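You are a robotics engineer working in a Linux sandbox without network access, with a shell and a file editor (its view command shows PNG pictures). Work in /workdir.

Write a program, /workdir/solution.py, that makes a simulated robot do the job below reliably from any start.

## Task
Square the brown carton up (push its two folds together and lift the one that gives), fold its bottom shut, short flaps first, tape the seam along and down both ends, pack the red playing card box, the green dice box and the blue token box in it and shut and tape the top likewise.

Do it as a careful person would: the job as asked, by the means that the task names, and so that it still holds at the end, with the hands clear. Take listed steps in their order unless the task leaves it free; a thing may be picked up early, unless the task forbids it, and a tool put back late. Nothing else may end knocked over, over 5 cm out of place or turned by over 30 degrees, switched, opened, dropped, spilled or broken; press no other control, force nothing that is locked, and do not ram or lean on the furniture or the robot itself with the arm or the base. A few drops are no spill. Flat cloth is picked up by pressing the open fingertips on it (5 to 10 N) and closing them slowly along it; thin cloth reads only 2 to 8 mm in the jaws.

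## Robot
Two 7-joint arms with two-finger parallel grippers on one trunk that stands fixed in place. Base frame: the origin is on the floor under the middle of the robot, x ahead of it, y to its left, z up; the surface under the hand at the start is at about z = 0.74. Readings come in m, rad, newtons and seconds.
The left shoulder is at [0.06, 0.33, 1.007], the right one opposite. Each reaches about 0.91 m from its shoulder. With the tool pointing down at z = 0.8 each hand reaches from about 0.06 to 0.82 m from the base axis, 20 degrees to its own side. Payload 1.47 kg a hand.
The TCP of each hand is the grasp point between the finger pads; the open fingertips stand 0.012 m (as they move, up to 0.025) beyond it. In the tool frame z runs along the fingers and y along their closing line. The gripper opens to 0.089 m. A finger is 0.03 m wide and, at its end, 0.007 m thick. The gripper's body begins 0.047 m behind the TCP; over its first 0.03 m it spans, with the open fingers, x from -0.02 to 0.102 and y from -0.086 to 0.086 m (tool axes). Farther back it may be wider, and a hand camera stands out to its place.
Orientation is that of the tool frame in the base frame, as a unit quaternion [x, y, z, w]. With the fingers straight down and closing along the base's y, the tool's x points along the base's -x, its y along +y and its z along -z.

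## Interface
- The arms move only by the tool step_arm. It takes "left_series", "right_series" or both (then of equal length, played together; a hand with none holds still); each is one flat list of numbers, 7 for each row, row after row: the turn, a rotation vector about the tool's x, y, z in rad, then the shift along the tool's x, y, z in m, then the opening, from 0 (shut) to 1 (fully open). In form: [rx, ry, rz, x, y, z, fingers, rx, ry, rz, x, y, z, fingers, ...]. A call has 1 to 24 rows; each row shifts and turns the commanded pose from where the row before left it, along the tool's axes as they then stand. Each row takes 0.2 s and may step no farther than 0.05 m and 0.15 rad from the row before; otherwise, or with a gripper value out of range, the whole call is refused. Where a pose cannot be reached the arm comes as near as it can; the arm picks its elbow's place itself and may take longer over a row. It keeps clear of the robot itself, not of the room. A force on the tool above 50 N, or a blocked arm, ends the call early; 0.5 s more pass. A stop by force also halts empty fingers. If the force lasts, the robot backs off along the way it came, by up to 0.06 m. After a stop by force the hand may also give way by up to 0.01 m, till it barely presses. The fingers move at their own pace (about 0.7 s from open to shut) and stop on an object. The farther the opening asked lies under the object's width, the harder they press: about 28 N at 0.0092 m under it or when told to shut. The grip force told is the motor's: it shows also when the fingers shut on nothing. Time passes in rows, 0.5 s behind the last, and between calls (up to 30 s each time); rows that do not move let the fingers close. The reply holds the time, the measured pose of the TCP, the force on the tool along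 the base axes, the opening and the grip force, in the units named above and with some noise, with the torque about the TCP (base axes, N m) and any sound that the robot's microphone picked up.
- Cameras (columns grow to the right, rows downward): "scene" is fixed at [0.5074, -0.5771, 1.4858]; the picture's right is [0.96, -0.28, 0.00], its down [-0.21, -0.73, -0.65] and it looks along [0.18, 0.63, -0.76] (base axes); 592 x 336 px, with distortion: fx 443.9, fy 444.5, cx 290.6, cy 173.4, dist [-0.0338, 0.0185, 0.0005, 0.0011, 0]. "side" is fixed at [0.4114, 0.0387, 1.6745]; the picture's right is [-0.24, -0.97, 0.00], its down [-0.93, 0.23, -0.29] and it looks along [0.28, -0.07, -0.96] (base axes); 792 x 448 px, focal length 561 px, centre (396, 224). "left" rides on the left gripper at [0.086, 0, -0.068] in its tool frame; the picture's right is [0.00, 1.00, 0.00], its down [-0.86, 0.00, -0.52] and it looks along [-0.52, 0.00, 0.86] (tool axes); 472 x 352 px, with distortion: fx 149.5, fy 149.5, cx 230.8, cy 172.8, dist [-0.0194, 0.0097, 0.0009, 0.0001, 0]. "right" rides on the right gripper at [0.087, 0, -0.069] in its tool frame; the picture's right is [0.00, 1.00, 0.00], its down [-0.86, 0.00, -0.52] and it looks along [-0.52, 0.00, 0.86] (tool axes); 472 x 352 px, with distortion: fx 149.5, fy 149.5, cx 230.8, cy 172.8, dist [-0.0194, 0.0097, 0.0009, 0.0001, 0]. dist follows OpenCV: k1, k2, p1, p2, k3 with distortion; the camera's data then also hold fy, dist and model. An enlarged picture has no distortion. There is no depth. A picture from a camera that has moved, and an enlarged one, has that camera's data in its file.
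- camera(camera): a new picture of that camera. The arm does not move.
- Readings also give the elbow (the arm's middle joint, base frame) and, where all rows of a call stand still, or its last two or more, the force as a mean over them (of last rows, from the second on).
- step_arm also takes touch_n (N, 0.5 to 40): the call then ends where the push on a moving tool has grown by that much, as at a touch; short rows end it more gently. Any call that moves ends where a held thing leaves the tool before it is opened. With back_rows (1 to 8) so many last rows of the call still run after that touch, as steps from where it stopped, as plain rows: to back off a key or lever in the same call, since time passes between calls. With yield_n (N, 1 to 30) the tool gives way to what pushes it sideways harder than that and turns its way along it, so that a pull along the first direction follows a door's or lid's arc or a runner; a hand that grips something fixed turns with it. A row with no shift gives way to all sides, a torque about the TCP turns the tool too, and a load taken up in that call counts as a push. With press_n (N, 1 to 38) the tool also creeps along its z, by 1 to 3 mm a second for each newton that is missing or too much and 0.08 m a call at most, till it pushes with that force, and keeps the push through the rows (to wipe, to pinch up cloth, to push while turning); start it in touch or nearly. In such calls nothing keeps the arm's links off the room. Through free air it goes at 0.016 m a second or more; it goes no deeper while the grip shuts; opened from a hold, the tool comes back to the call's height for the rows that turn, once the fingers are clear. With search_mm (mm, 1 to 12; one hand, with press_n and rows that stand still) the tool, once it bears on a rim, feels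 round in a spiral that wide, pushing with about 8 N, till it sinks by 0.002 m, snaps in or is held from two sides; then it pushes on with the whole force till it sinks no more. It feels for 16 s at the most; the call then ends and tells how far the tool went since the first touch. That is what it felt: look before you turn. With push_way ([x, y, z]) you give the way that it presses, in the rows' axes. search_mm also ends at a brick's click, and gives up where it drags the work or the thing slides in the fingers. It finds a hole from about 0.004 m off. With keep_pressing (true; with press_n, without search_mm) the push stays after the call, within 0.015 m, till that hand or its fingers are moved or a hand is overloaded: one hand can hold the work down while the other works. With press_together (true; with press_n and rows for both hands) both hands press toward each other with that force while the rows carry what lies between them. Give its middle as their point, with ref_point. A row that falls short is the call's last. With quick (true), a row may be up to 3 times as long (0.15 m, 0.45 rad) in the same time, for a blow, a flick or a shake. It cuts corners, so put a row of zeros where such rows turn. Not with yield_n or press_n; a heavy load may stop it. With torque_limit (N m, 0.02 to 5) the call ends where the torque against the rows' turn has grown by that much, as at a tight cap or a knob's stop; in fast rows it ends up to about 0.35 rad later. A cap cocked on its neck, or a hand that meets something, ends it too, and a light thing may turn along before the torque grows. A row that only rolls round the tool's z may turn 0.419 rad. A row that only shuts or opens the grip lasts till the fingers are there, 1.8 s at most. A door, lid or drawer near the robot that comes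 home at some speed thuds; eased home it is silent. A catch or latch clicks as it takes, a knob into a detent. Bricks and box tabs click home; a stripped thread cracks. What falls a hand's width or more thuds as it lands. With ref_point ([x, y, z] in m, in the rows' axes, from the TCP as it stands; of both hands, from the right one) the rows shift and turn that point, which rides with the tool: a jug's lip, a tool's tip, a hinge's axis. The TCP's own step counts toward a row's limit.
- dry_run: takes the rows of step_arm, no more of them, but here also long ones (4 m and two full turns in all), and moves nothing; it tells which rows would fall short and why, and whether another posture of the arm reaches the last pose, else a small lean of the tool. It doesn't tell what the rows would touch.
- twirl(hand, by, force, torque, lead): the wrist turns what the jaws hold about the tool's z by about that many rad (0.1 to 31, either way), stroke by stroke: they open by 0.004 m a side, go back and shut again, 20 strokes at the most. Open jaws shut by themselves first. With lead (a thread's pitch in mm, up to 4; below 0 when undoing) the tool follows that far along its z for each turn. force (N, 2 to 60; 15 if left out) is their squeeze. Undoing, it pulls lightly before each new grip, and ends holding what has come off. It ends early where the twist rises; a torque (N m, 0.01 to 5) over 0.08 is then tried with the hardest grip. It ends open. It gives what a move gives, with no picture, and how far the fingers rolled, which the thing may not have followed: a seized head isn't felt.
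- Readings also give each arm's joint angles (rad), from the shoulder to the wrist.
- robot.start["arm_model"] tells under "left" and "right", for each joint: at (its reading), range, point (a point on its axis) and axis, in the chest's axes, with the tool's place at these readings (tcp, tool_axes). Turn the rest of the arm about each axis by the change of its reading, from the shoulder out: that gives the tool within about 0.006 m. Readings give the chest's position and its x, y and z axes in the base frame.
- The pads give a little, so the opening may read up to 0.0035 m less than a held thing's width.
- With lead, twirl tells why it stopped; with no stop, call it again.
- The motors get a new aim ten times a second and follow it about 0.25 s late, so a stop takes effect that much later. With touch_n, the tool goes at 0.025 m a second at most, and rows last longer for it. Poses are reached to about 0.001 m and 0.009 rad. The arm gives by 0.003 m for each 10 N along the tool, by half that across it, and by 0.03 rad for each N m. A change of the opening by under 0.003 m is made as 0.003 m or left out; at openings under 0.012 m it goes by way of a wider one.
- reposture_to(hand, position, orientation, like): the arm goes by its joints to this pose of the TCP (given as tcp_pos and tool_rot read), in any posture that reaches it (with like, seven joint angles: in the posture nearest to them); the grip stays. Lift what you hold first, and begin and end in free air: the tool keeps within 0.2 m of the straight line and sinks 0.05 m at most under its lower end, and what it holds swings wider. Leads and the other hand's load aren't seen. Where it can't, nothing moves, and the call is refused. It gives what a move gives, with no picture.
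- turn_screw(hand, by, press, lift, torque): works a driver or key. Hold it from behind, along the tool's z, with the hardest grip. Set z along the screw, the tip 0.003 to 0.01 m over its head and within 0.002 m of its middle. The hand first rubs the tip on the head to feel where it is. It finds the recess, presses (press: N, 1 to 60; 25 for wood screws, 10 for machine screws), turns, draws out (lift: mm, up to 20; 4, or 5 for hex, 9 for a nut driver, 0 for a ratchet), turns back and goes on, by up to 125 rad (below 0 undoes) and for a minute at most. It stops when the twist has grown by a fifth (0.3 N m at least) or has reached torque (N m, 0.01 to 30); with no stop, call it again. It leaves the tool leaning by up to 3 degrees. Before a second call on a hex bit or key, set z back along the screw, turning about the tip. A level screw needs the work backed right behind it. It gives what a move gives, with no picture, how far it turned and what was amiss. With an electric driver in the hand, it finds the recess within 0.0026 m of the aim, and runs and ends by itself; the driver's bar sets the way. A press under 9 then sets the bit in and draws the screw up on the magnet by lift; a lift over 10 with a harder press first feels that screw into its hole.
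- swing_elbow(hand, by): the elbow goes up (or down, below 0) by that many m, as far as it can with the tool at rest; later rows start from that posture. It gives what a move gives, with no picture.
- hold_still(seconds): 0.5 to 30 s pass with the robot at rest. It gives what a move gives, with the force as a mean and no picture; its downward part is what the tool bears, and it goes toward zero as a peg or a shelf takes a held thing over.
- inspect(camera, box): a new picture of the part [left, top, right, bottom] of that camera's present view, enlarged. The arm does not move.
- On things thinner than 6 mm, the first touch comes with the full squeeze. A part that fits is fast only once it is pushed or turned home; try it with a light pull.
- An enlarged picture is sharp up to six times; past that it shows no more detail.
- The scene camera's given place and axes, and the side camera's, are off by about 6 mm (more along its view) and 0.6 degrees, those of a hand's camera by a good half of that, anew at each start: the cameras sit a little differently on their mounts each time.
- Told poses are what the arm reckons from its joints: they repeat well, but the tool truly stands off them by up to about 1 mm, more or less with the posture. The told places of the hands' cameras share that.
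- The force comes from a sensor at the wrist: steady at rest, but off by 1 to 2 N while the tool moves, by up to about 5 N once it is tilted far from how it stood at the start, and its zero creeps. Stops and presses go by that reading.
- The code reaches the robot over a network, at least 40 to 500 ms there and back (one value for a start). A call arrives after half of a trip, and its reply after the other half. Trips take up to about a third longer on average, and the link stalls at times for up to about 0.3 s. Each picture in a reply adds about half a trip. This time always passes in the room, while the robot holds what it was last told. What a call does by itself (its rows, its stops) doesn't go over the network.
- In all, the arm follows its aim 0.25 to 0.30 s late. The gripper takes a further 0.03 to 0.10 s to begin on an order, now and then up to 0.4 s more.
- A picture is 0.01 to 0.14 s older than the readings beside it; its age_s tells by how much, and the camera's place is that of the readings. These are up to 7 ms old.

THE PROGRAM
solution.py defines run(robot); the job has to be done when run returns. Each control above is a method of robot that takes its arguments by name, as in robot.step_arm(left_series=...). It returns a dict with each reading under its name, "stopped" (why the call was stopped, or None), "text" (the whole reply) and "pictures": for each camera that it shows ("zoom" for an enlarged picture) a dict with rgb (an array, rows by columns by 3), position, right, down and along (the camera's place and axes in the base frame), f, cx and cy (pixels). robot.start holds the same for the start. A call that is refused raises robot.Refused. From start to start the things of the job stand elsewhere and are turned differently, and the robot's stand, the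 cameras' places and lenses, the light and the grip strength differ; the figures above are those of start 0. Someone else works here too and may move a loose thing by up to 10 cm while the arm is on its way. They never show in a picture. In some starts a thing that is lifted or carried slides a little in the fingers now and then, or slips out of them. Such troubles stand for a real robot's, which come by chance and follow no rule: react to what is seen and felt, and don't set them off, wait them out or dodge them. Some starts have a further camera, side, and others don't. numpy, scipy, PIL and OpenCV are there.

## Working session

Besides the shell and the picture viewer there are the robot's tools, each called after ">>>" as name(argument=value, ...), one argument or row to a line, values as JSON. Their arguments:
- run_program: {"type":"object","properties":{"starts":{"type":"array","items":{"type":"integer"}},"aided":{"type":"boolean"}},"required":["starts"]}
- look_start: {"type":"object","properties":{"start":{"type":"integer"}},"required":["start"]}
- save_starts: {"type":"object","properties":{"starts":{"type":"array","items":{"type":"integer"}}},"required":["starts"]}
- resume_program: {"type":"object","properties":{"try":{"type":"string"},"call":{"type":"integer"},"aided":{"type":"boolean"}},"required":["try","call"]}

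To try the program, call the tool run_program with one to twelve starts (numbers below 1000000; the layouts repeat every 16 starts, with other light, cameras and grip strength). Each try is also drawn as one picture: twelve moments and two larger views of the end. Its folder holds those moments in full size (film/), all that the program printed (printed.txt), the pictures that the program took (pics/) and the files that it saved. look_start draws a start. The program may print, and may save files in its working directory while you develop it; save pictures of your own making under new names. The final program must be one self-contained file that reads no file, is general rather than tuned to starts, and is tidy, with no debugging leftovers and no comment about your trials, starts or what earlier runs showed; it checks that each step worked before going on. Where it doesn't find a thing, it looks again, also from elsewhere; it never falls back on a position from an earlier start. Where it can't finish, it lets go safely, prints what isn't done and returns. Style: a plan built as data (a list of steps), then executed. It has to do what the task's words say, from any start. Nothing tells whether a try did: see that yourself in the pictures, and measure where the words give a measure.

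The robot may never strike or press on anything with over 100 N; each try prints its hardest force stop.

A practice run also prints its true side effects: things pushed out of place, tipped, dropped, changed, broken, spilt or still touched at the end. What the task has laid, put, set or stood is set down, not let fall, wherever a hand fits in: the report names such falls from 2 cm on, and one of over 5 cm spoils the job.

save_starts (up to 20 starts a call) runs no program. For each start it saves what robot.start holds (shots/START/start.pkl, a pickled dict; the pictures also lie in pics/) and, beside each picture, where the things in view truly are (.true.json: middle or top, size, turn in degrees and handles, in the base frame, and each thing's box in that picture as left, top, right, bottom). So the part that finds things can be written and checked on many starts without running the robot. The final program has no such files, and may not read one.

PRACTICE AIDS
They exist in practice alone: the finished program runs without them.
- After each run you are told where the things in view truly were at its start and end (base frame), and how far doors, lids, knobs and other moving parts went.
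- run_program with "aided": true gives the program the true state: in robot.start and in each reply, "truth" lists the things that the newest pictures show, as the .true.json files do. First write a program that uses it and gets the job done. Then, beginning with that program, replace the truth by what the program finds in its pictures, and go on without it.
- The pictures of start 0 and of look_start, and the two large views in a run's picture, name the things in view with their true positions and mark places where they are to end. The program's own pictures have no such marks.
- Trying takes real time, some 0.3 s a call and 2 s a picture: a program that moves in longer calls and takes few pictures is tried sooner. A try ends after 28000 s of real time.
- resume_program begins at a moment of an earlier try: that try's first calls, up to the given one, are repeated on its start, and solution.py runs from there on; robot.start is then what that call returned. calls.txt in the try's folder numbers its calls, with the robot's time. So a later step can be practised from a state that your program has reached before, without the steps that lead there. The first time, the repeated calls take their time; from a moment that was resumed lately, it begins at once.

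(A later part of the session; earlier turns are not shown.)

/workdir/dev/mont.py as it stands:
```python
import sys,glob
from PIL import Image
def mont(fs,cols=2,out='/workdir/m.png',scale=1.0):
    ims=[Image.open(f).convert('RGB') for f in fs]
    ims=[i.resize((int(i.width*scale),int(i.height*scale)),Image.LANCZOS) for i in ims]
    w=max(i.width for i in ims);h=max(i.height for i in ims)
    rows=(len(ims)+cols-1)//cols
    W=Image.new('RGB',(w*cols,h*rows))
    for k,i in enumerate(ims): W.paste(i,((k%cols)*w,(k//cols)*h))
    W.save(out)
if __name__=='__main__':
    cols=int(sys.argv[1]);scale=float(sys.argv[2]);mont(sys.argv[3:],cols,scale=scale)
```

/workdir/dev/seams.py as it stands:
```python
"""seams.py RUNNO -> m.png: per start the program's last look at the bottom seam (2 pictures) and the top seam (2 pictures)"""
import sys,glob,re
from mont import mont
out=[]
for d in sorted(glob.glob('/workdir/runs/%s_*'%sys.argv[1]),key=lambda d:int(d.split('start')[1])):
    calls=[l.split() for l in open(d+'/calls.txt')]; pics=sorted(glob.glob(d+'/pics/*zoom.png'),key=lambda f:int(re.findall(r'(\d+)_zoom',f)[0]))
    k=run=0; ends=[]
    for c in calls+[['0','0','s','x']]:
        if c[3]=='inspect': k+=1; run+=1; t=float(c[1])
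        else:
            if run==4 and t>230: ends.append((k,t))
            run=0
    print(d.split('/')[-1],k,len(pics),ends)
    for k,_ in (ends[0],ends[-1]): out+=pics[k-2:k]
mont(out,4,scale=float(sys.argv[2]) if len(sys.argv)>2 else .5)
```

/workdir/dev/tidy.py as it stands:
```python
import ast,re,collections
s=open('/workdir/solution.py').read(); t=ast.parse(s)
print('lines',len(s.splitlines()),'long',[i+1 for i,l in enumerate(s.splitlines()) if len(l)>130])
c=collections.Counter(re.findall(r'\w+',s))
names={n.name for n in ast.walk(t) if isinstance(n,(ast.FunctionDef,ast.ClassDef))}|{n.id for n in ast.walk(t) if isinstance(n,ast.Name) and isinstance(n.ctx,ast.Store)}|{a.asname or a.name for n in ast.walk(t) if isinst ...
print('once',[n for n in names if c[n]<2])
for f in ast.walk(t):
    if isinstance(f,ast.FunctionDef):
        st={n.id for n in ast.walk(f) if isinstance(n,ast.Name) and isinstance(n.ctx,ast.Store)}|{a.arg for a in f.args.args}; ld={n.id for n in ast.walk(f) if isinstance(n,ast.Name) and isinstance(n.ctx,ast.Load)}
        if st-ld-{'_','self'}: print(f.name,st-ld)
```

View /workdir/m.png

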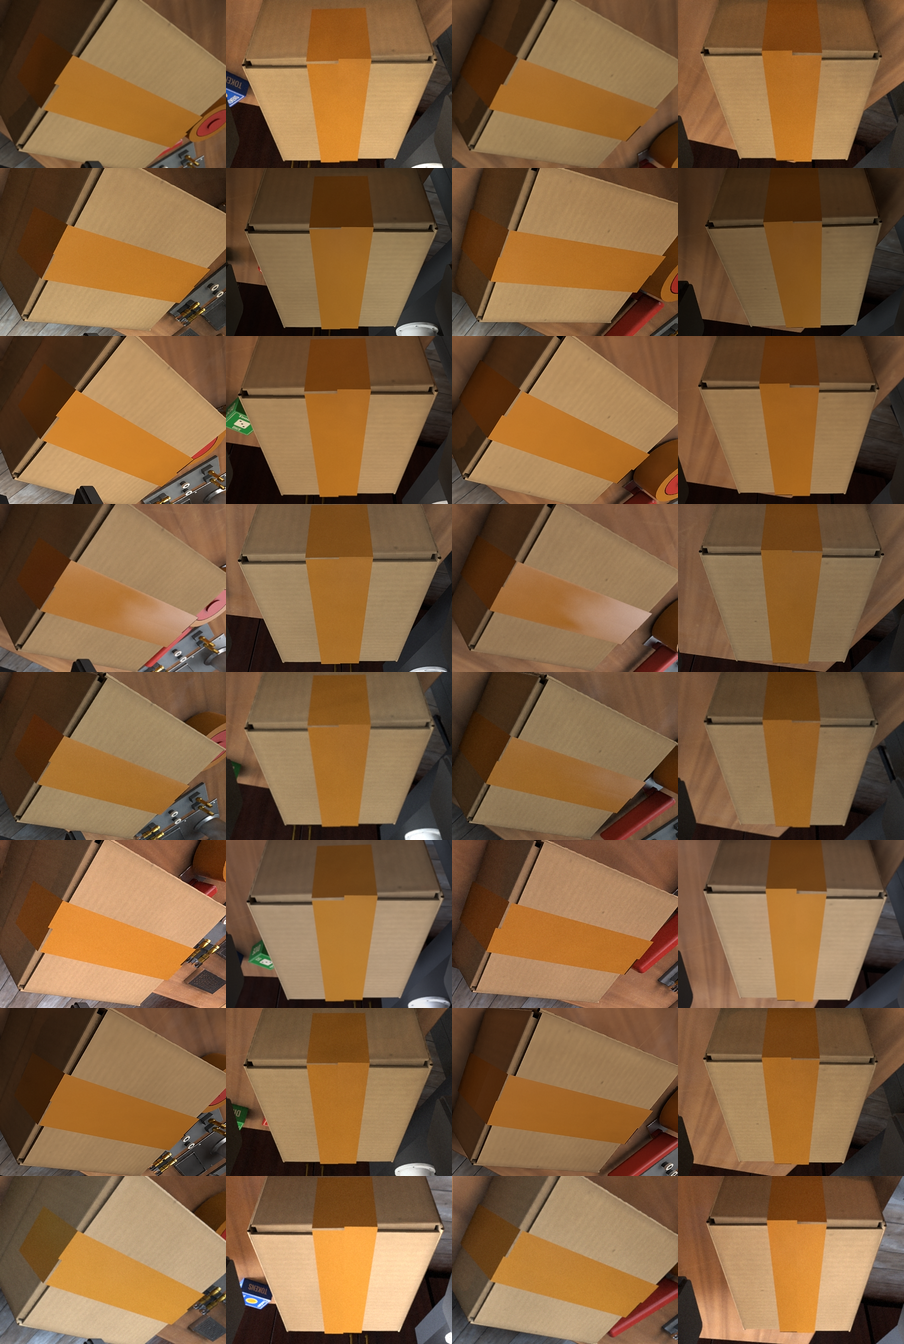

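>>> run_program(
  starts=[136,137,138,141,144,145,146,151],
)

```text
start 136: the program ran to its end; ended at 945 s after 447 calls; force stops 0; side effects: none; picture: runs/106_start136/film.png
truly, at the start (base frame, m): brown carton middle [0.566, -0.185, 0.742], turned -101.0 degrees; red playing card box middle [0.6, -0.012, 0.75], turned 71.0 degrees; brown carton inside top [0.527, -0.178, 0.813], turned -101.0 degrees; green dice box middle [0.805, -0.021, 0.758], turned -66.0 degrees; blue token box middle [0.711, 0.013, 0.756], turned 79.0 degrees; brown carton back bottom flap middle [0.46, -0.307, 0.751], turned to 0.0 degrees (shut 90.0, open 0.0); brown carton right bottom flap middle [0.458, -0.338, 0.744], turned to -0.0 degrees (shut 90.0, open 0.0); brown carton back wall middle [0.54, -0.322, 0.751], turned to 178.0 degrees (shut 90.0, open 0.0); brown carton right wall middle [0.534, -0.352, 0.744], turned to 2.0 degrees (shut 90.0, open 0.0); brown carton back top flap middle [0.62, -0.337, 0.751], turned to 0.0 degrees (shut 90.0, open 0.0); brown carton front bottom flap middle [0.486, -0.17, 0.742], turned to 0.0 degrees (shut 90.0, open 0.0); brown carton right top flap middle [0.61, -0.366, 0.744], turned to -0.0 degrees (shut 90.0, open 0.0); brown carton left bottom flap middle [0.495, -0.141, 0.748], turned to 0.0 degrees (shut 90.0, open 0.0); brown carton left wall middle [0.571, -0.155, 0.748], turned to 2.0 degrees (shut 90.0, open 0.0); brown carton front top flap middle [0.645, -0.2, 0.742], turned to 0.0 degrees (shut 90.0, open 0.0); brown carton left top flap middle [0.647, -0.17, 0.748], turned to 0.0 degrees (shut 90.0, open 0.0)
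truly, at the end (base frame, m): brown carton middle [0.564, -0.266, 0.787], turned -82.0 degrees; red playing card box middle [0.494, -0.273, 0.753], turned -81.0 degrees; brown carton inside top [0.493, -0.276, 0.748], turned -82.0 degrees; green dice box middle [0.455, -0.279, 0.781], turned -172.0 degrees; blue token box middle [0.526, -0.271, 0.779], turned 98.0 degrees; brown carton right top flap middle [0.503, -0.339, 0.829], turned to 90.0 degrees (shut 90.0, open 0.0); brown carton left top flap middle [0.482, -0.209, 0.829], turned to 90.0 degrees (shut 90.0, open 0.0); brown carton front top flap middle [0.529, -0.271, 0.833], turned to 90.3 degrees (shut 90.0, open 0.0); brown carton back top flap middle [0.456, -0.277, 0.833], turned to 90.3 degrees (shut 90.0, open 0.0); brown carton right wall middle [0.507, -0.375, 0.787], turned to 91.7 degrees (shut 90.0, open 0.0); brown carton left wall middle [0.477, -0.173, 0.787], turned to 91.7 degrees (shut 90.0, open 0.0); brown carton back wall middle [0.421, -0.282, 0.787], turned to 88.3 degrees (shut 90.0, open 0.0); brown carton left bottom flap middle [0.482, -0.209, 0.745], turned to 89.7 degrees (shut 90.0, open 0.0); brown carton front bottom flap middle [0.529, -0.271, 0.742], turned to 90.0 degrees (shut 90.0, open 0.0); brown carton back bottom flap middle [0.456, -0.277, 0.742], turned to 90.0 degrees (shut 90.0, open 0.0); red tape gun middle [0.587, -0.622, 0.769], turned -5.0 degrees
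truly, parts that move: brown carton back bottom flap turns from 90 (shut) to 0 (open) degrees: 0 at the start, 0 to 90.4 on the way, 90 at the end; brown carton right bottom flap turns from 90 (shut) to 0 (open) degrees: -0 at the start, -0 to 166.1 on the way, 89.7 at the end; brown carton back wall turns from 90 (shut) to 0 (open) degrees: 178 at the start, 45 to 178 on the way, 88.3 at the end; brown carton right wall turns from 90 (shut) to 0 (open) degrees: 2 at the start, 2 to 135 on the way, 91.7 at the end; brown carton back top flap turns from 90 (shut) to 0 (open) degrees: 0 at the start, -100.1 to 90.4 on the way, 90.3 at the end; brown carton front bottom flap turns from 90 (shut) to 0 (open) degrees: 0 at the start, 0 to 90.4 on the way, 90 at the end; brown carton right top flap turns from 90 (shut) to 0 (open) degrees: -0 at the start, -0 to 164.5 on the way, 90 at the end; brown carton left bottom flap turns from 90 (shut) to 0 (open) degrees: 0 at the start, 0 to 164.4 on the way, 89.7 at the end
pack the red playing card box: the red playing card box is not where it was
The carton is packed and taped.

start 137: the program ran to its end; ended at 928 s after 430 calls; force stops 0; side effects: none; picture: runs/106_start137/film.png
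truly, at the start (base frame, m): red playing card box middle [0.437, 0.085, 0.75], turned 177.0 degrees; brown carton inside top [0.515, -0.085, 0.813], turned -97.0 degrees; green dice box middle [0.586, 0.078, 0.758], turned -167.0 degrees; blue token box middle [0.704, 0.138, 0.756], turned 75.0 degrees; brown carton back bottom flap middle [0.455, -0.219, 0.751], turned to 0.0 degrees (shut 90.0, open 0.0); brown carton right bottom flap middle [0.455, -0.249, 0.744], turned to -0.0 degrees (shut 90.0, open 0.0); brown carton back wall middle [0.536, -0.229, 0.751], turned to 178.0 degrees (shut 90.0, open 0.0); brown carton right wall middle [0.532, -0.259, 0.744], turned to 2.0 degrees (shut 90.0, open 0.0); brown carton front bottom flap middle [0.473, -0.08, 0.742], turned to 0.0 degrees (shut 90.0, open 0.0); brown carton left bottom flap middle [0.481, -0.05, 0.748], turned to 0.0 degrees (shut 90.0, open 0.0); brown carton left wall middle [0.558, -0.06, 0.748], turned to 2.0 degrees (shut 90.0, open 0.0); brown carton back top flap middle [0.616, -0.24, 0.751], turned to 0.0 degrees (shut 90.0, open 0.0); brown carton right top flap middle [0.609, -0.269, 0.744], turned to -0.0 degrees (shut 90.0, open 0.0); brown carton front top flap middle [0.635, -0.101, 0.742], turned to 0.0 degrees (shut 90.0, open 0.0); brown carton left top flap middle [0.635, -0.07, 0.748], turned to 0.0 degrees (shut 90.0, open 0.0)
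truly, at the end (base frame, m): brown carton middle [0.569, -0.205, 0.787], turned -77.0 degrees; red playing card box middle [0.497, -0.221, 0.753], turned 102.0 degrees; brown carton inside top [0.499, -0.221, 0.748], turned -77.0 degrees; green dice box middle [0.464, -0.228, 0.781], turned 102.0 degrees; blue token box middle [0.527, -0.214, 0.779], turned 103.0 degrees; brown carton right top flap middle [0.514, -0.283, 0.829], turned to 90.1 degrees (shut 90.0, open 0.0); brown carton left top flap middle [0.482, -0.155, 0.829], turned to 90.1 degrees (shut 90.0, open 0.0); brown carton front top flap middle [0.534, -0.213, 0.833], turned to 90.3 degrees (shut 90.0, open 0.0); brown carton back top flap middle [0.463, -0.225, 0.833], turned to 90.3 degrees (shut 90.0, open 0.0); brown carton right wall middle [0.521, -0.318, 0.787], turned to 91.8 degrees (shut 90.0, open 0.0); brown carton left wall middle [0.476, -0.12, 0.787], turned to 91.8 degrees (shut 90.0, open 0.0); brown carton back wall middle [0.428, -0.233, 0.787], turned to 88.2 degrees (shut 90.0, open 0.0); brown carton left bottom flap middle [0.482, -0.155, 0.745], turned to 89.7 degrees (shut 90.0, open 0.0); brown carton front bottom flap middle [0.534, -0.213, 0.742], turned to 90.0 degrees (shut 90.0, open 0.0); brown carton back bottom flap middle [0.463, -0.225, 0.742], turned to 90.0 degrees (shut 90.0, open 0.0); red tape gun middle [0.726, -0.457, 0.769], turned -10.0 degrees
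truly, parts that move: brown carton back bottom flap turns from 90 (shut) to 0 (open) degrees: 0 at the start, 0 to 90.3 on the way, 90 at the end; brown carton right bottom flap turns from 90 (shut) to 0 (open) degrees: -0 at the start, -0 to 164.6 on the way, 89.7 at the end; brown carton back wall turns from 90 (shut) to 0 (open) degrees: 178 at the start, 45 to 178 on the way, 88.2 at the end; brown carton right wall turns from 90 (shut) to 0 (open) degrees: 2 at the start, 2 to 135 on the way, 91.8 at the end; brown carton front bottom flap turns from 90 (shut) to 0 (open) degrees: 0 at the start, 0 to 90.4 on the way, 90 at the end; brown carton left bottom flap turns from 90 (shut) to 0 (open) degrees: 0 at the start, 0 to 165.6 on the way, 89.7 at the end; brown carton left wall turns from 90 (shut) to 0 (open) degrees: 2 at the start, 2 to 135 on the way, 91.8 at the end; brown carton back top flap turns from 90 (shut) to 0 (open) degrees: 0 at the start, -100.7 to 90.4 on the way, 90.3 at the end
The carton is packed and taped.

start 138: the program ran to its end; ended at 921 s after 472 calls; force stops 0; side effects: none; picture: runs/106_start138/film.png
truly, at the start (base frame, m): red playing card box middle [0.503, -0.025, 0.75], turned 31.0 degrees; brown carton inside top [0.465, -0.189, 0.813], turned -112.0 degrees; green dice box middle [0.72, -0.207, 0.758], turned 66.0 degrees; blue token box middle [0.663, -0.098, 0.756], turned 173.0 degrees; brown carton back bottom flap middle [0.374, -0.304, 0.751], turned to 0.0 degrees (shut 90.0, open 0.0); brown carton right bottom flap middle [0.367, -0.333, 0.744], turned to -0.0 degrees (shut 90.0, open 0.0); brown carton back wall middle [0.45, -0.334, 0.751], turned to 178.0 degrees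 (shut 90.0, open 0.0); brown carton right wall middle [0.439, -0.362, 0.744], turned to 2.0 degrees (shut 90.0, open 0.0); brown carton back top flap middle [0.525, -0.364, 0.751], turned to 0.0 degrees (shut 90.0, open 0.0); brown carton right top flap middle [0.511, -0.39, 0.744], turned to -0.0 degrees (shut 90.0, open 0.0); brown carton front bottom flap middle [0.426, -0.174, 0.742], turned to 0.0 degrees (shut 90.0, open 0.0); brown carton left bottom flap middle [0.441, -0.147, 0.748], turned to 0.0 degrees (shut 90.0, open 0.0); brown carton left wall middle [0.513, -0.176, 0.748], turned to 2.0 degrees (shut 90.0, open 0.0); brown carton front top flap middle [0.577, -0.234, 0.742], turned to 0.0 degrees (shut 90.0, open 0.0); brown carton left top flap middle [0.585, -0.205, 0.748], turned to 0.0 degrees (shut 90.0, open 0.0); red tape gun middle [0.589, -0.605, 0.769], turned 15.0 degrees
truly, at the end (base frame, m): brown carton middle [0.545, -0.247, 0.787], turned -78.0 degrees; red playing card box middle [0.474, -0.26, 0.753], turned -78.0 degrees; brown carton inside top [0.475, -0.262, 0.748], turned -78.0 degrees; green dice box middle [0.437, -0.269, 0.781], turned -78.0 degrees; blue token box middle [0.507, -0.253, 0.779], turned 102.0 degrees; brown carton right top flap middle [0.489, -0.326, 0.829], turned to 90.2 degrees (shut 90.0, open 0.0); brown carton left top flap middle [0.461, -0.197, 0.829], turned to 90.2 degrees (shut 90.0, open 0.0); brown carton front top flap middle [0.511, -0.254, 0.833], turned to 90.4 degrees (shut 90.0, open 0.0); brown carton back top flap middle [0.439, -0.268, 0.833], turned to 90.3 degrees (shut 90.0, open 0.0); brown carton right wall middle [0.496, -0.361, 0.787], turned to 90.7 degrees (shut 90.0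, open 0.0); brown carton left wall middle [0.454, -0.162, 0.787], turned to 90.7 degrees (shut 90.0, open 0.0); brown carton back wall middle [0.405, -0.275, 0.787], turned to 89.3 degrees (shut 90.0, open 0.0); brown carton left bottom flap middle [0.461, -0.197, 0.745], turned to 89.7 degrees (shut 90.0, open 0.0); brown carton front bottom flap middle [0.511, -0.254, 0.742], turned to 90.0 degrees (shut 90.0, open 0.0); brown carton back bottom flap middle [0.439, -0.268, 0.742], turned to 90.0 degrees (shut 90.0, open 0.0); red tape gun middle [0.588, -0.606, 0.769], turned 16.0 degrees
truly, parts that move: brown carton back bottom flap turns from 90 (shut) to 0 (open) degrees: 0 at the start, 0 to 90.3 on the way, 90 at the end; brown carton right bottom flap turns from 90 (shut) to 0 (open) degrees: -0 at the start, -0 to 166.7 on the way, 89.7 at the end; brown carton back wall turns from 90 (shut) to 0 (open) degrees: 178 at the start, 45.1 to 178 on the way, 89.3 at the end; brown carton right wall turns from 90 (shut) to 0 (open) degrees: 2 at the start, 2 to 134.9 on the way, 90.7 at the end; brown carton back top flap turns from 90 (shut) to 0 (open) degrees: 0 at the start, -100.7 to 90.4 on the way, 90.3 at the end; brown carton right top flap turns from 90 (shut) to 0 (open) degrees: -0 at the start, -0 to 166.4 on the way, 90.2 at the end; brown carton front bottom flap turns from 90 (shut) to 0 (open) degrees: 0 at the start, 0 to 90.4 on the way, 90 at the end; brown carton left bottom flap turns from 90 (shut) to 0 (open) degrees: 0 at the start, 0 to 164.3 on the way, 89.7 at the end
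pack the red playing card box: the red playing card box is not between the fingers
pack the blue token box: the blue token box is not between the fingers
The carton is packed and taped.

start 141: the program ran to its end; ended at 843 s after 445 calls; force stops 0; side effects: none; picture: runs/106_start141/film.png
truly, at the start (base frame, m): brown carton middle [0.509, -0.232, 0.742], turned -171.0 degrees; red playing card box middle [0.392, -0.042, 0.75], turned 166.0 degrees; brown carton inside top [0.502, -0.193, 0.813], turned -171.0 degrees; green dice box middle [0.515, -0.038, 0.758], turned 166.0 degrees; blue token box middle [0.654, 0.0, 0.756], turned 64.0 degrees; brown carton left top flap middle [0.551, -0.304, 0.748], turned to 0.0 degrees (shut 90.0, open 0.0); brown carton front top flap middle [0.522, -0.312, 0.742], turned to 0.0 degrees (shut 90.0, open 0.0); brown carton left wall middle [0.538, -0.227, 0.748], turned to 2.0 degrees (shut 90.0, open 0.0); brown carton back top flap middle [0.384, -0.335, 0.751], turned to 0.0 degrees (shut 90.0, open 0.0); brown carton back wall middle [0.371, -0.255, 0.751], turned to 178.0 degrees (shut 90.0, open 0.0); brown carton left bottom flap middle [0.526, -0.151, 0.748], turned to 0.0 degrees (shut 90.0, open 0.0); red tape gun middle [0.484, -0.533, 0.769], turned 15.0 degrees; brown carton front bottom flap middle [0.496, -0.152, 0.742], turned to 0.0 degrees (shut 90.0, open 0.0); brown carton back bottom flap middle [0.357, -0.174, 0.751], turned to 0.0 degrees (shut 90.0, open 0.0); leaflet middle [0.807, -0.313, 0.873], turned -90.0 degrees
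truly, at the end (base frame, m): brown carton middle [0.533, -0.219, 0.787], turned -75.0 degrees; red playing card box middle [0.463, -0.238, 0.754], turned 105.0 degrees; brown carton inside top [0.464, -0.238, 0.748], turned -75.0 degrees; green dice box middle [0.425, -0.247, 0.782], turned 105.0 degrees; blue token box middle [0.492, -0.23, 0.779], turned 105.0 degrees; brown carton right top flap middle [0.481, -0.301, 0.829], turned to 90.0 degrees (shut 90.0, open 0.0); brown carton left top flap middle [0.446, -0.173, 0.829], turned to 90.0 degrees (shut 90.0, open 0.0); brown carton front top flap middle [0.499, -0.229, 0.833], turned to 90.3 degrees (shut 90.0, open 0.0); brown carton back top flap middle [0.428, -0.245, 0.833], turned to 90.3 degrees (shut 90.0, open 0.0); brown carton right wall middle [0.49, -0.335, 0.787], turned to 90.9 degrees (shut 90.0, open 0.0); brown carton left wall middle [0.437, -0.139, 0.787], turned to 90.9 degrees (shut 90.0, open 0.0); brown carton back wall middle [0.394, -0.254, 0.787], turned to 89.1 degrees (shut 90.0, open 0.0); red tape gun middle [0.485, -0.535, 0.769], turned 15.0 degrees; brown carton left bottom flap middle [0.446, -0.173, 0.745], turned to 89.7 degrees (shut 90.0, open 0.0); brown carton front bottom flap middle [0.499, -0.229, 0.742], turned to 90.0 degrees (shut 90.0, open 0.0); brown carton back bottom flap middle [0.428, -0.245, 0.742], turned to 90.0 degrees (shut 90.0, open 0.0)
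truly, parts that move: brown carton left top flap turns from 90 (shut) to 0 (open) degrees: 0 at the start, 0 to 167.5 on the way, 90 at the end; brown carton front top flap turns from 90 (shut) to 0 (open) degrees: 0 at the start, -103.8 to 90.3 on the way, 90.3 at the end; brown carton left wall turns from 90 (shut) to 0 (open) degrees: 2 at the start, 2 to 134.9 on the way, 90.9 at the end; brown carton back top flap turns from 90 (shut) to 0 (open) degrees: 0 at the start, -101.3 to 90.4 on the way, 90.3 at the end; brown carton back wall turns from 90 (shut) to 0 (open) degrees: 178 at the start, 45.1 to 178 on the way, 89.1 at the end; brown carton left bottom flap turns from 90 (shut) to 0 (open) degrees: 0 at the start, 0 to 164.6 on the way, 89.7 at the end; brown carton front bottom flap turns from 90 (shut) to 0 (open) degrees: 0 at the start, 0 to 90.4 on the way, 90 at the end; brown carton back bottom flap turns from 90 (shut) to 0 (open) degrees: 0 at the start, 0 to 90.4 on the way, 90 at the end
The carton is packed and taped.

start 144: the program ran to its end; ended at 858 s after 446 calls; force stops 0; side effects: none; picture: runs/106_start144/film.png
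truly, at the start (base frame, m): red playing card box middle [0.478, 0.166, 0.75], turned -72.0 degrees; brown carton inside top [0.633, -0.021, 0.813], turned -105.0 degrees; green dice box middle [0.481, 0.071, 0.758], turned -134.0 degrees; blue token box middle [0.679, 0.16, 0.756], turned -164.0 degrees; brown carton back bottom flap middle [0.557, -0.146, 0.751], turned to 0.0 degrees (shut 90.0, open 0.0); brown carton right bottom flap middle [0.553, -0.176, 0.744], turned to -0.0 degrees (shut 90.0, open 0.0); brown carton back wall middle [0.636, -0.167, 0.751], turned to 178.0 degrees (shut 90.0, open 0.0); brown carton right wall middle [0.628, -0.196, 0.744], turned to 2.0 degrees (shut 90.0, open 0.0); brown carton front bottom flap middle [0.593, -0.01, 0.742], turned to 0.0 degrees (shut 90.0, open 0.0); brown carton left bottom flap middle [0.605, 0.018, 0.748], turned to 0.0 degrees (shut 90.0, open 0.0); brown carton back top flap middle [0.714, -0.188, 0.751], turned to 0.0 degrees (shut 90.0, open 0.0); brown carton right top flap middle [0.703, -0.216, 0.744], turned to -0.0 degrees (shut 90.0, open 0.0); brown carton left wall middle [0.679, -0.002, 0.748], turned to 2.0 degrees (shut 90.0, open 0.0); brown carton front top flap middle [0.75, -0.052, 0.742], turned to 0.0 degrees (shut 90.0, open 0.0)
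truly, at the end (base frame, m): brown carton middle [0.586, -0.161, 0.787], turned -75.0 degrees; red playing card box middle [0.517, -0.177, 0.753], turned -75.0 degrees; brown carton inside top [0.517, -0.179, 0.748], turned -75.0 degrees; green dice box middle [0.481, -0.186, 0.781], turned 15.0 degrees; blue token box middle [0.546, -0.169, 0.779], turned 105.0 degrees; brown carton right top flap middle [0.534, -0.242, 0.829], turned to 90.2 degrees (shut 90.0, open 0.0); brown carton left top flap middle [0.498, -0.114, 0.829], turned to 90.1 degrees (shut 90.0, open 0.0); brown carton front top flap middle [0.551, -0.17, 0.833], turned to 90.3 degrees (shut 90.0, open 0.0); brown carton back top flap middle [0.481, -0.186, 0.833], turned to 90.3 degrees (shut 90.0, open 0.0); brown carton right wall middle [0.543, -0.276, 0.787], turned to 91.2 degrees (shut 90.0, open 0.0); brown carton left wall middle [0.489, -0.08, 0.787], turned to 91.2 degrees (shut 90.0, open 0.0); brown carton back wall middle [0.446, -0.195, 0.787], turned to 88.8 degrees (shut 90.0, open 0.0); brown carton left bottom flap middle [0.498, -0.114, 0.745], turned to 89.7 degrees (shut 90.0, open 0.0); red tape gun middle [0.665, -0.449, 0.769], turned 30.0 degrees; brown carton front bottom flap middle [0.551, -0.17, 0.742], turned to 90.0 degrees (shut 90.0, open 0.0); brown carton back bottom flap middle [0.481, -0.186, 0.742], turned to 90.0 degrees (shut 90.0, open 0.0)
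truly, parts that move: brown carton back bottom flap turns from 90 (shut) to 0 (open) degrees: 0 at the start, 0 to 90.3 on the way, 90 at the end; brown carton right bottom flap turns from 90 (shut) to 0 (open) degrees: -0 at the start, -0 to 165.8 on the way, 89.7 at the end; brown carton back wall turns from 90 (shut) to 0 (open) degrees: 178 at the start, 45 to 178 on the way, 88.8 at the end; brown carton right wall turns from 90 (shut) to 0 (open) degrees: 2 at the start, 2 to 135 on the way, 91.2 at the end; brown carton front bottom flap turns from 90 (shut) to 0 (open) degrees: 0 at the start, 0 to 90.4 on the way, 90 at the end; brown carton left bottom flap turns from 90 (shut) to 0 (open) degrees: 0 at the start, 0 to 164.3 on the way, 89.7 at the end; brown carton back top flap turns from 90 (shut) to 0 (open) degrees: 0 at the start, -101.2 to 90.4 on the way, 90.3 at the end; brown carton right top flap turns from 90 (shut) to 0 (open) degrees: -0 at the start, -0 to 166.3 on the way, 90.2 at the end
tape the bottom: the tape gun has slid in the fingers
The carton is packed and taped.

start 145: the program ran to its end; ended at 876 s after 431 calls; force stops 0; side effects: none; picture: runs/106_start145/film.png
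truly, at the start (base frame, m): brown carton middle [0.522, -0.137, 0.742], turned -77.0 degrees; red playing card box middle [0.492, 0.044, 0.75], turned 119.0 degrees; brown carton inside top [0.483, -0.146, 0.813], turned -77.0 degrees; green dice box middle [0.603, 0.045, 0.758], turned -63.0 degrees; blue token box middle [0.717, 0.154, 0.756], turned -128.0 degrees; brown carton left bottom flap middle [0.439, -0.125, 0.748], turned to 0.0 degrees (shut 90.0, open 0.0); brown carton front bottom flap middle [0.442, -0.155, 0.742], turned to 0.0 degrees (shut 90.0, open 0.0); brown carton back bottom flap middle [0.474, -0.291, 0.751], turned to 0.0 degrees (shut 90.0, open 0.0); brown carton left wall middle [0.515, -0.107, 0.748], turned to 2.0 degrees (shut 90.0, open 0.0); brown carton back wall middle [0.553, -0.273, 0.751], turned to 178.0 degrees (shut 90.0, open 0.0); brown carton right bottom flap middle [0.485, -0.32, 0.744], turned to -0.0 degrees (shut 90.0, open 0.0); brown carton right wall middle [0.56, -0.303, 0.744], turned to 2.0 degrees (shut 90.0, open 0.0); brown carton left top flap middle [0.59, -0.09, 0.748], turned to 0.0 degrees (shut 90.0, open 0.0); brown carton front top flap middle [0.601, -0.118, 0.742], turned to 0.0 degrees (shut 90.0, open 0.0); brown carton back top flap middle [0.633, -0.255, 0.751], turned to 0.0 degrees (shut 90.0, open 0.0); brown carton right top flap middle [0.636, -0.285, 0.744], turned to -0.0 degrees (shut 90.0, open 0.0)
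truly, at the end (base frame, m): brown carton middle [0.525, -0.183, 0.787], turned -69.0 degrees; red playing card box middle [0.457, -0.208, 0.753], turned -69.0 degrees; brown carton inside top [0.458, -0.209, 0.748], turned -69.0 degrees; green dice box middle [0.423, -0.221, 0.781], turned 110.0 degrees; blue token box middle [0.489, -0.195, 0.779], turned -70.0 degrees; brown carton right top flap middle [0.482, -0.268, 0.829], turned to 90.0 degrees (shut 90.0, open 0.0); brown carton left top flap middle [0.433, -0.145, 0.829], turned to 90.0 degrees (shut 90.0, open 0.0); brown carton front top flap middle [0.492, -0.196, 0.833], turned to 90.3 degrees (shut 90.0, open 0.0); brown carton back top flap middle [0.423, -0.218, 0.833], turned to 90.3 degrees (shut 90.0, open 0.0); brown carton right wall middle [0.493, -0.302, 0.787], turned to 91.6 degrees (shut 90.0, open 0.0); brown carton left wall middle [0.421, -0.112, 0.787], turned to 91.6 degrees (shut 90.0, open 0.0); brown carton back wall middle [0.389, -0.23, 0.787], turned to 88.4 degrees (shut 90.0, open 0.0); brown carton left bottom flap middle [0.433, -0.145, 0.745], turned to 89.7 degrees (shut 90.0, open 0.0); red tape gun middle [0.603, -0.494, 0.769], turned 9.0 degrees; brown carton front bottom flap middle [0.492, -0.196, 0.742], turned to 90.0 degrees (shut 90.0, open 0.0); brown carton back bottom flap middle [0.423, -0.218, 0.742], turned to 90.0 degrees (shut 90.0, open 0.0)
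truly, parts that move: brown carton left bottom flap turns from 90 (shut) to 0 (open) degrees: 0 at the start, 0 to 166.6 on the way, 89.7 at the end; brown carton front bottom flap turns from 90 (shut) to 0 (open) degrees: 0 at the start, 0 to 90.4 on the way, 90 at the end; brown carton back bottom flap turns from 90 (shut) to 0 (open) degrees: 0 at the start, 0 to 90.4 on the way, 90 at the end; brown carton left wall turns from 90 (shut) to 0 (open) degrees: 2 at the start, 2 to 134.8 on the way, 91.6 at the end; brown carton back wall turns from 90 (shut) to 0 (open) degrees: 178 at the start, 45.2 to 178 on the way, 88.4 at the end; brown carton right bottom flap turns from 90 (shut) to 0 (open) degrees: -0 at the start, -0 to 166.7 on the way, 89.7 at the end; brown carton right wall turns from 90 (shut) to 0 (open) degrees: 2 at the start, 2 to 134.8 on the way, 91.6 at the end; brown carton left top flap turns from 90 (shut) to 0 (open) degrees: 0 at the start, 0 to 166.1 on the way, 90 at the end
The carton is packed and taped.

start 146: the program ran to its end; ended at 778 s after 428 calls; force stops 0; side effects: none; picture: runs/106_start146/film.png
truly, at the start (base frame, m): brown carton middle [0.469, 0.0, 0.742], turned -71.0 degrees; red playing card box middle [0.653, 0.164, 0.75], turned 170.0 degrees; brown carton inside top [0.431, -0.013, 0.813], turned -71.0 degrees; green dice box middle [0.754, 0.114, 0.758], turned 84.0 degrees; blue token box middle [0.436, 0.17, 0.756], turned 110.0 degrees; brown carton back bottom flap middle [0.437, -0.159, 0.751], turned to 0.0 degrees (shut 90.0, open 0.0); brown carton back wall middle [0.514, -0.132, 0.751], turned to 178.0 degrees (shut 90.0, open 0.0); brown carton right bottom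 flap middle [0.451, -0.186, 0.744], turned to -0.0 degrees (shut 90.0, open 0.0); brown carton front bottom flap middle [0.392, -0.026, 0.742], turned to 0.0 degrees (shut 90.0, open 0.0); brown carton back top flap middle [0.591, -0.105, 0.751], turned to 0.0 degrees (shut 90.0, open 0.0); brown carton left bottom flap middle [0.386, 0.003, 0.748], turned to 0.0 degrees (shut 90.0, open 0.0); brown carton left top flap middle [0.532, 0.054, 0.748], turned to 0.0 degrees (shut 90.0, open 0.0); brown carton left wall middle [0.459, 0.029, 0.748], turned to 2.0 degrees (shut 90.0, open 0.0); brown carton front top flap middle [0.545, 0.027, 0.742], turned to 0.0 degrees (shut 90.0, open 0.0)
truly, at the end (base frame, m): brown carton middle [0.559, -0.117, 0.787], turned -70.0 degrees; red playing card box middle [0.492, -0.141, 0.754], turned -70.0 degrees; brown carton inside top [0.491, -0.141, 0.748], turned -70.0 degrees; green dice box middle [0.452, -0.154, 0.782], turned -70.0 degrees; blue token box middle [0.519, -0.13, 0.779], turned 109.0 degrees; brown carton right top flap middle [0.513, -0.203, 0.829], turned to 90.1 degrees (shut 90.0, open 0.0); brown carton left top flap middle [0.468, -0.078, 0.829], turned to 90.1 degrees (shut 90.0, open 0.0); brown carton front top flap middle [0.525, -0.129, 0.833], turned to 90.3 degrees (shut 90.0, open 0.0); brown carton back top flap middle [0.456, -0.152, 0.833], turned to 90.3 degrees (shut 90.0, open 0.0); brown carton right wall middle [0.525, -0.236, 0.787], turned to 90.6 degrees (shut 90.0, open 0.0); brown carton left wall middle [0.456, -0.045, 0.787], turned to 90.6 degrees (shut 90.0, open 0.0); brown carton back wall middle [0.423, -0.164, 0.787], turned to 89.4 degrees (shut 90.0, open 0.0); brown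 carton left bottom flap middle [0.468, -0.078, 0.745], turned to 89.7 degrees (shut 90.0, open 0.0); brown carton front bottom flap middle [0.525, -0.129, 0.742], turned to 90.0 degrees (shut 90.0, open 0.0); brown carton back bottom flap middle [0.456, -0.152, 0.742], turned to 90.0 degrees (shut 90.0, open 0.0); red tape gun middle [0.752, -0.393, 0.769], turned 26.0 degrees
truly, parts that move: brown carton back bottom flap turns from 90 (shut) to 0 (open) degrees: 0 at the start, 0 to 90.3 on the way, 90 at the end; brown carton back wall turns from 90 (shut) to 0 (open) degrees: 178 at the start, 45 to 178 on the way, 89.4 at the end; brown carton right bottom flap turns from 90 (shut) to 0 (open) degrees: -0 at the start, -0 to 167.1 on the way, 89.7 at the end; brown carton front bottom flap turns from 90 (shut) to 0 (open) degrees: 0 at the start, 0 to 90.4 on the way, 90 at the end; brown carton back top flap turns from 90 (shut) to 0 (open) degrees: 0 at the start, -98.7 to 90.4 on the way, 90.3 at the end; brown carton left bottom flap turns from 90 (shut) to 0 (open) degrees: 0 at the start, 0 to 166 on the way, 89.7 at the end; brown carton left top flap turns from 90 (shut) to 0 (open) degrees: 0 at the start, 0 to 164.7 on the way, 90.1 at the end; brown carton left wall turns from 90 (shut) to 0 (open) degrees: 2 at the start, 2 to 135 on the way, 90.6 at the end
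The carton is packed and taped.

start 151: the program ran to its end; ended at 950 s after 455 calls; force stops 0; side effects: none; picture: runs/106_start151/film.png
truly, at the start (base frame, m): brown carton middle [0.555, -0.326, 0.742], turned -104.0 degrees; red playing card box middle [0.376, -0.234, 0.75], turned 163.0 degrees; brown carton inside top [0.517, -0.316, 0.813], turned -104.0 degrees; green dice box middle [0.509, -0.161, 0.758], turned 175.0 degrees; blue token box middle [0.622, -0.101, 0.756], turned -142.0 degrees; brown carton back bottom flap middle [0.441, -0.441, 0.751], turned to 0.0 degrees (shut 90.0, open 0.0); brown carton back wall middle [0.52, -0.462, 0.751], turned to 178.0 degrees (shut 90.0, open 0.0); brown carton front bottom flap middle [0.476, -0.306, 0.742], turned to 0.0 degrees (shut 90.0, open 0.0); brown carton left bottom flap middle [0.487, -0.278, 0.748], turned to 0.0 degrees (shut 90.0, open 0.0); red tape gun middle [0.401, -0.65, 0.769], turned 0.0 degrees; brown carton left wall middle [0.562, -0.297, 0.748], turned to 2.0 degrees (shut 90.0, open 0.0); brown carton back top flap middle [0.599, -0.482, 0.751], turned to 0.0 degrees (shut 90.0, open 0.0); brown carton left top flap middle [0.637, -0.316, 0.748], turned to 0.0 degrees (shut 90.0, open 0.0); brown carton front top flap middle [0.634, -0.346, 0.742], turned to 0.0 degrees (shut 90.0, open 0.0)
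truly, at the end (base frame, m): brown carton middle [0.524, -0.274, 0.787], turned -77.0 degrees; red playing card box middle [0.457, -0.287, 0.753], turned 102.0 degrees; brown carton inside top [0.454, -0.29, 0.748], turned -77.0 degrees; green dice box middle [0.417, -0.297, 0.781], turned -77.0 degrees; blue token box middle [0.487, -0.281, 0.779], turned 102.0 degrees; brown carton right top flap middle [0.47, -0.352, 0.829], turned to 90.0 degrees (shut 90.0, open 0.0); brown carton left top flap middle [0.438, -0.223, 0.829], turned to 90.0 degrees (shut 90.0, open 0.0); brown carton front top flap middle [0.49, -0.282, 0.833], turned to 90.3 degrees (shut 90.0, open 0.0); brown carton back top flap middle [0.418, -0.293, 0.833], turned to 90.3 degrees (shut 90.0, open 0.0); brown carton right wall middle [0.476, -0.387, 0.787], turned to 91.8 degrees (shut 90.0, open 0.0); brown carton left wall middle [0.431, -0.188, 0.787], turned to 91.8 degrees (shut 90.0, open 0.0); brown carton back wall middle [0.383, -0.301, 0.787], turned to 88.2 degrees (shut 90.0, open 0.0); brown carton left bottom flap middle [0.438, -0.223, 0.745], turned to 89.7 degrees (shut 90.0, open 0.0); brown carton front bottom flap middle [0.49, -0.282, 0.742], turned to 90.0 degrees (shut 90.0, open 0.0); brown carton back bottom flap middle [0.418, -0.293, 0.742], turned to 90.0 degrees (shut 90.0, open 0.0); red tape gun middle [0.402, -0.651, 0.769], turned 0.0 degrees
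truly, parts that move: brown carton back bottom flap turns from 90 (shut) to 0 (open) degrees: 0 at the start, 0 to 90.3 on the way, 90 at the end; brown carton back wall turns from 90 (shut) to 0 (open) degrees: 178 at the start, 45 to 178 on the way, 88.2 at the end; brown carton front bottom flap turns from 90 (shut) to 0 (open) degrees: 0 at the start, 0 to 90.4 on the way, 90 at the end; brown carton left bottom flap turns from 90 (shut) to 0 (open) degrees: 0 at the start, 0 to 165.9 on the way, 89.7 at the end; brown carton left wall turns from 90 (shut) to 0 (open) degrees: 2 at the start, 2 to 135 on the way, 91.8 at the end; brown carton back top flap turns from 90 (shut) to 0 (open) degrees: 0 at the start, -98.3 to 90.4 on the way, 90.3 at the end; brown carton left top flap turns from 90 (shut) to 0 (open) degrees: 0 at the start, 0 to 165.5 on the way, 90 at the end; brown carton front top flap turns from 90 (shut) to 0 (open) degrees: 0 at the start, -102.3 to 90.3 on the way, 90.3 at the end
The carton is packed and taped.
```

```bash
cd /workdir; cmp solution.py dev/solution_105.py && echo "same as tried"; python -c "import ast;ast.parse(open('solution.py').read());print('parses')"; echo "--- file access / debug"; grep -nE "open\(|pickle|np\.load|imread|imwrite|\.save|truth|time\.sleep|print\(|^import|^from" solution.py; echo "--- words about trials"; grep -niE "trial|\brun [0-9]|start [0-9]|earlier run|layout|debug|todo|fixme" solution.py; echo "--- comments"; grep -n "#" solution.py | grep -v -- "-----" | sed 's/^\([0-9]*\):.*#/\1 #/' | cut -c1-150; cd dev; python tidy.py; python seams.py 106 0.48
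```

```text
same as tried
parses
--- file access / debug
7:import itertools
8:import re
9:from contextlib import suppress
10:from functools import cached_property, lru_cache, partial
11:from operator import attrgetter, itemgetter
12:from typing import NamedTuple
14:import cv2
15:import numpy as np
16:from scipy.ndimage import uniform_filter
17:from scipy.optimize import least_squares
18:from scipy.spatial.transform import Rotation
492:    def without_print(self, point):
1304:            views = [self.rig.picture(hand, edge_points(self.blocks(name), 0.02), reach + 0.02).without_print(known.at())]
1344:        views = [self.rig.picture(hand, points, 0.02).without_print(pose.pos).placed(rot, grasped.pos - rot @ pose.pos)]
2388:            print(f"{step.title}: {trouble}")
2398:            print("Not done: " + "; ".join(step.title for step in PLAN[index:]))
2400:    print("The carton is packed and taped.")
--- words about trials
--- comments
22 # the end of the carton, along its length, that each hand works at
24 # from this height over the table on, a hand may swing freely
25 # the heavy tape gun is carried with its nose this high over whatever it would fall on
310 # the carton: its board's thickness,
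311 # its inside,
312 # the flaps' hinges above its middle,
313 # and the flaps' length
314 # its outer faces from its middle
316 # the height of its middle in each stance
319 # Where across the carton each box goes. They are stacked in the middle, so that the short flaps can dip past them.
324 # the gun as it lies, its nose toward +x
331 # How a thing rests: as it should, on another side or, if it is the gun, on edge: on the rim of its roll and one of
332 # its ends, or with its tail hanging off the table.
738 # neither wood nor grey has a redness of its own
807 # what has slipped in or from the fingers and is not yet set right
809 # gives the blocks that the arms keep away from
991 # a joint is at its stop, so the arm needs another posture
1077 # it leans toward the fingers and meets them with its edge
1183 # of the line that the fingers close along, against the box
1184 # of the hand about that line
1185 # from the box's middle
1186 # of that line against the carton
1197 # along, across, bearing and tilt of the left hand: on both short flaps,
1198 # on both long ones,
1199 # and out of the gun's way
1204 # the carton's angles: between its walls, and the folds of its upper flaps
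1205 # the robot's stand keeps the table from coming nearer than this
1207 # Where the hands survey the table from: x, the left and the right hand's y, and how far their cameras are turned outward.
1217 # the table's front edge, heading into the table
1218 # how far to the left along that edge the table is known to go
1221 # the fold of the lower flaps
1222 # other states that the carton may be in
1223 # the boxes that are done
1225 # the place that the gun was taken from
1226 # of the box that was picked up last
1227 # how often the present step has been tried before
1673 # From stance to stance: where the hands clamp (toward the robot, up) and how far the right fingers are spread.
1719 # the folded flaps draw it toward square
1792 # The roller's way: along, height, the gun's lean, and which way the surface faces (None round a corner).
1801 # While the gun is carried, the elbow is swung far out, so that neither the wrist nor the shoulder goes through a straight line.
1940 # the wrist may be wound up either way
1946 # the nose slides home
1978 # a drooping nose touches first
2050 # till the blade has cut the tape
lines 2400 long []
once []
106_start136 119 119 [(61, 406.1), (119, 943.1)]
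106_start137 113 113 [(59, 424.1), (113, 925.0)]
106_start138 126 126 [(59, 366.2), (126, 919.1)]
106_start141 123 123 [(68, 404.4), (123, 841.5)]
106_start144 123 123 [(65, 428.1), (123, 856.4)]
106_start145 113 113 [(59, 407.7), (113, 874.0)]
106_start146 115 115 [(60, 363.0), (115, 776.2)]
106_start151 120 120 [(62, 464.0), (120, 948.4)]
```

View /workdir/m.png

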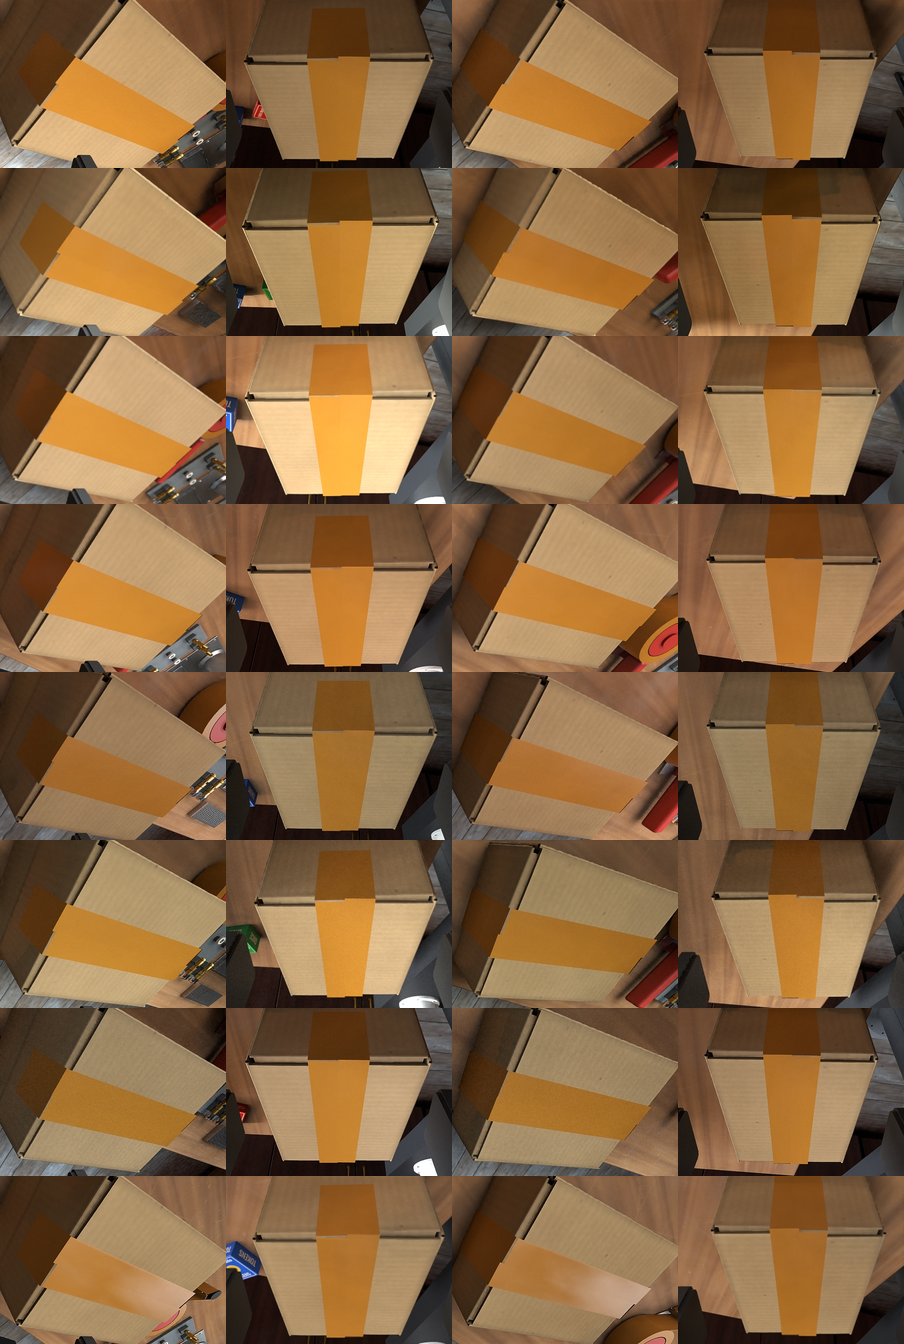

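```bash
cd /workdir; for d in runs/105_* runs/106_*; do echo "$d: $(tr '\n' '|' < $d/printed.txt)"; done; echo; grep -n -i "left the\|held thing\|thud" runs/105_start131/calls.txt runs/106_start138/calls.txt runs/106_start136/calls.txt | cut -c1-220; head -3 runs/106_start138/calls.txt | cut -c1-200
```

```text
runs/105_start131: take the tape gun: the tape gun is not between the fingers|The carton is packed and taped.|
runs/105_start132: The carton is packed and taped.|
runs/105_start133: The carton is packed and taped.|
runs/105_start134: The carton is packed and taped.|
runs/105_start139: tape the bottom: the tape gun has slid in the fingers|tape the bottom: the tape gun has slid in the fingers|tape the top: the tape gun has slid in the fingers|The carton is packed and taped.|
runs/105_start140: The carton is packed and taped.|
runs/105_start142: The carton is packed and taped.|
runs/105_start143: The carton is packed and taped.|
runs/106_start136: pack the red playing card box: the red playing card box is not where it was|The carton is packed and taped.|
runs/106_start137: The carton is packed and taped.|
runs/106_start138: pack the red playing card box: the red playing card box is not between the fingers|pack the blue token box: the blue token box is not between the fingers|The carton is packed and taped.|
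runs/106_start141: The carton is packed and taped.|
runs/106_start144: tape the bottom: the tape gun has slid in the fingers|The carton is packed and taped.|
runs/106_start145: The carton is packed and taped.|
runs/106_start146: The carton is packed and taped.|
runs/106_start151: The carton is packed and taped.|

1 1.2 s step_arm
2 6.7 s step_arm
3 10.5 s step_arm
```

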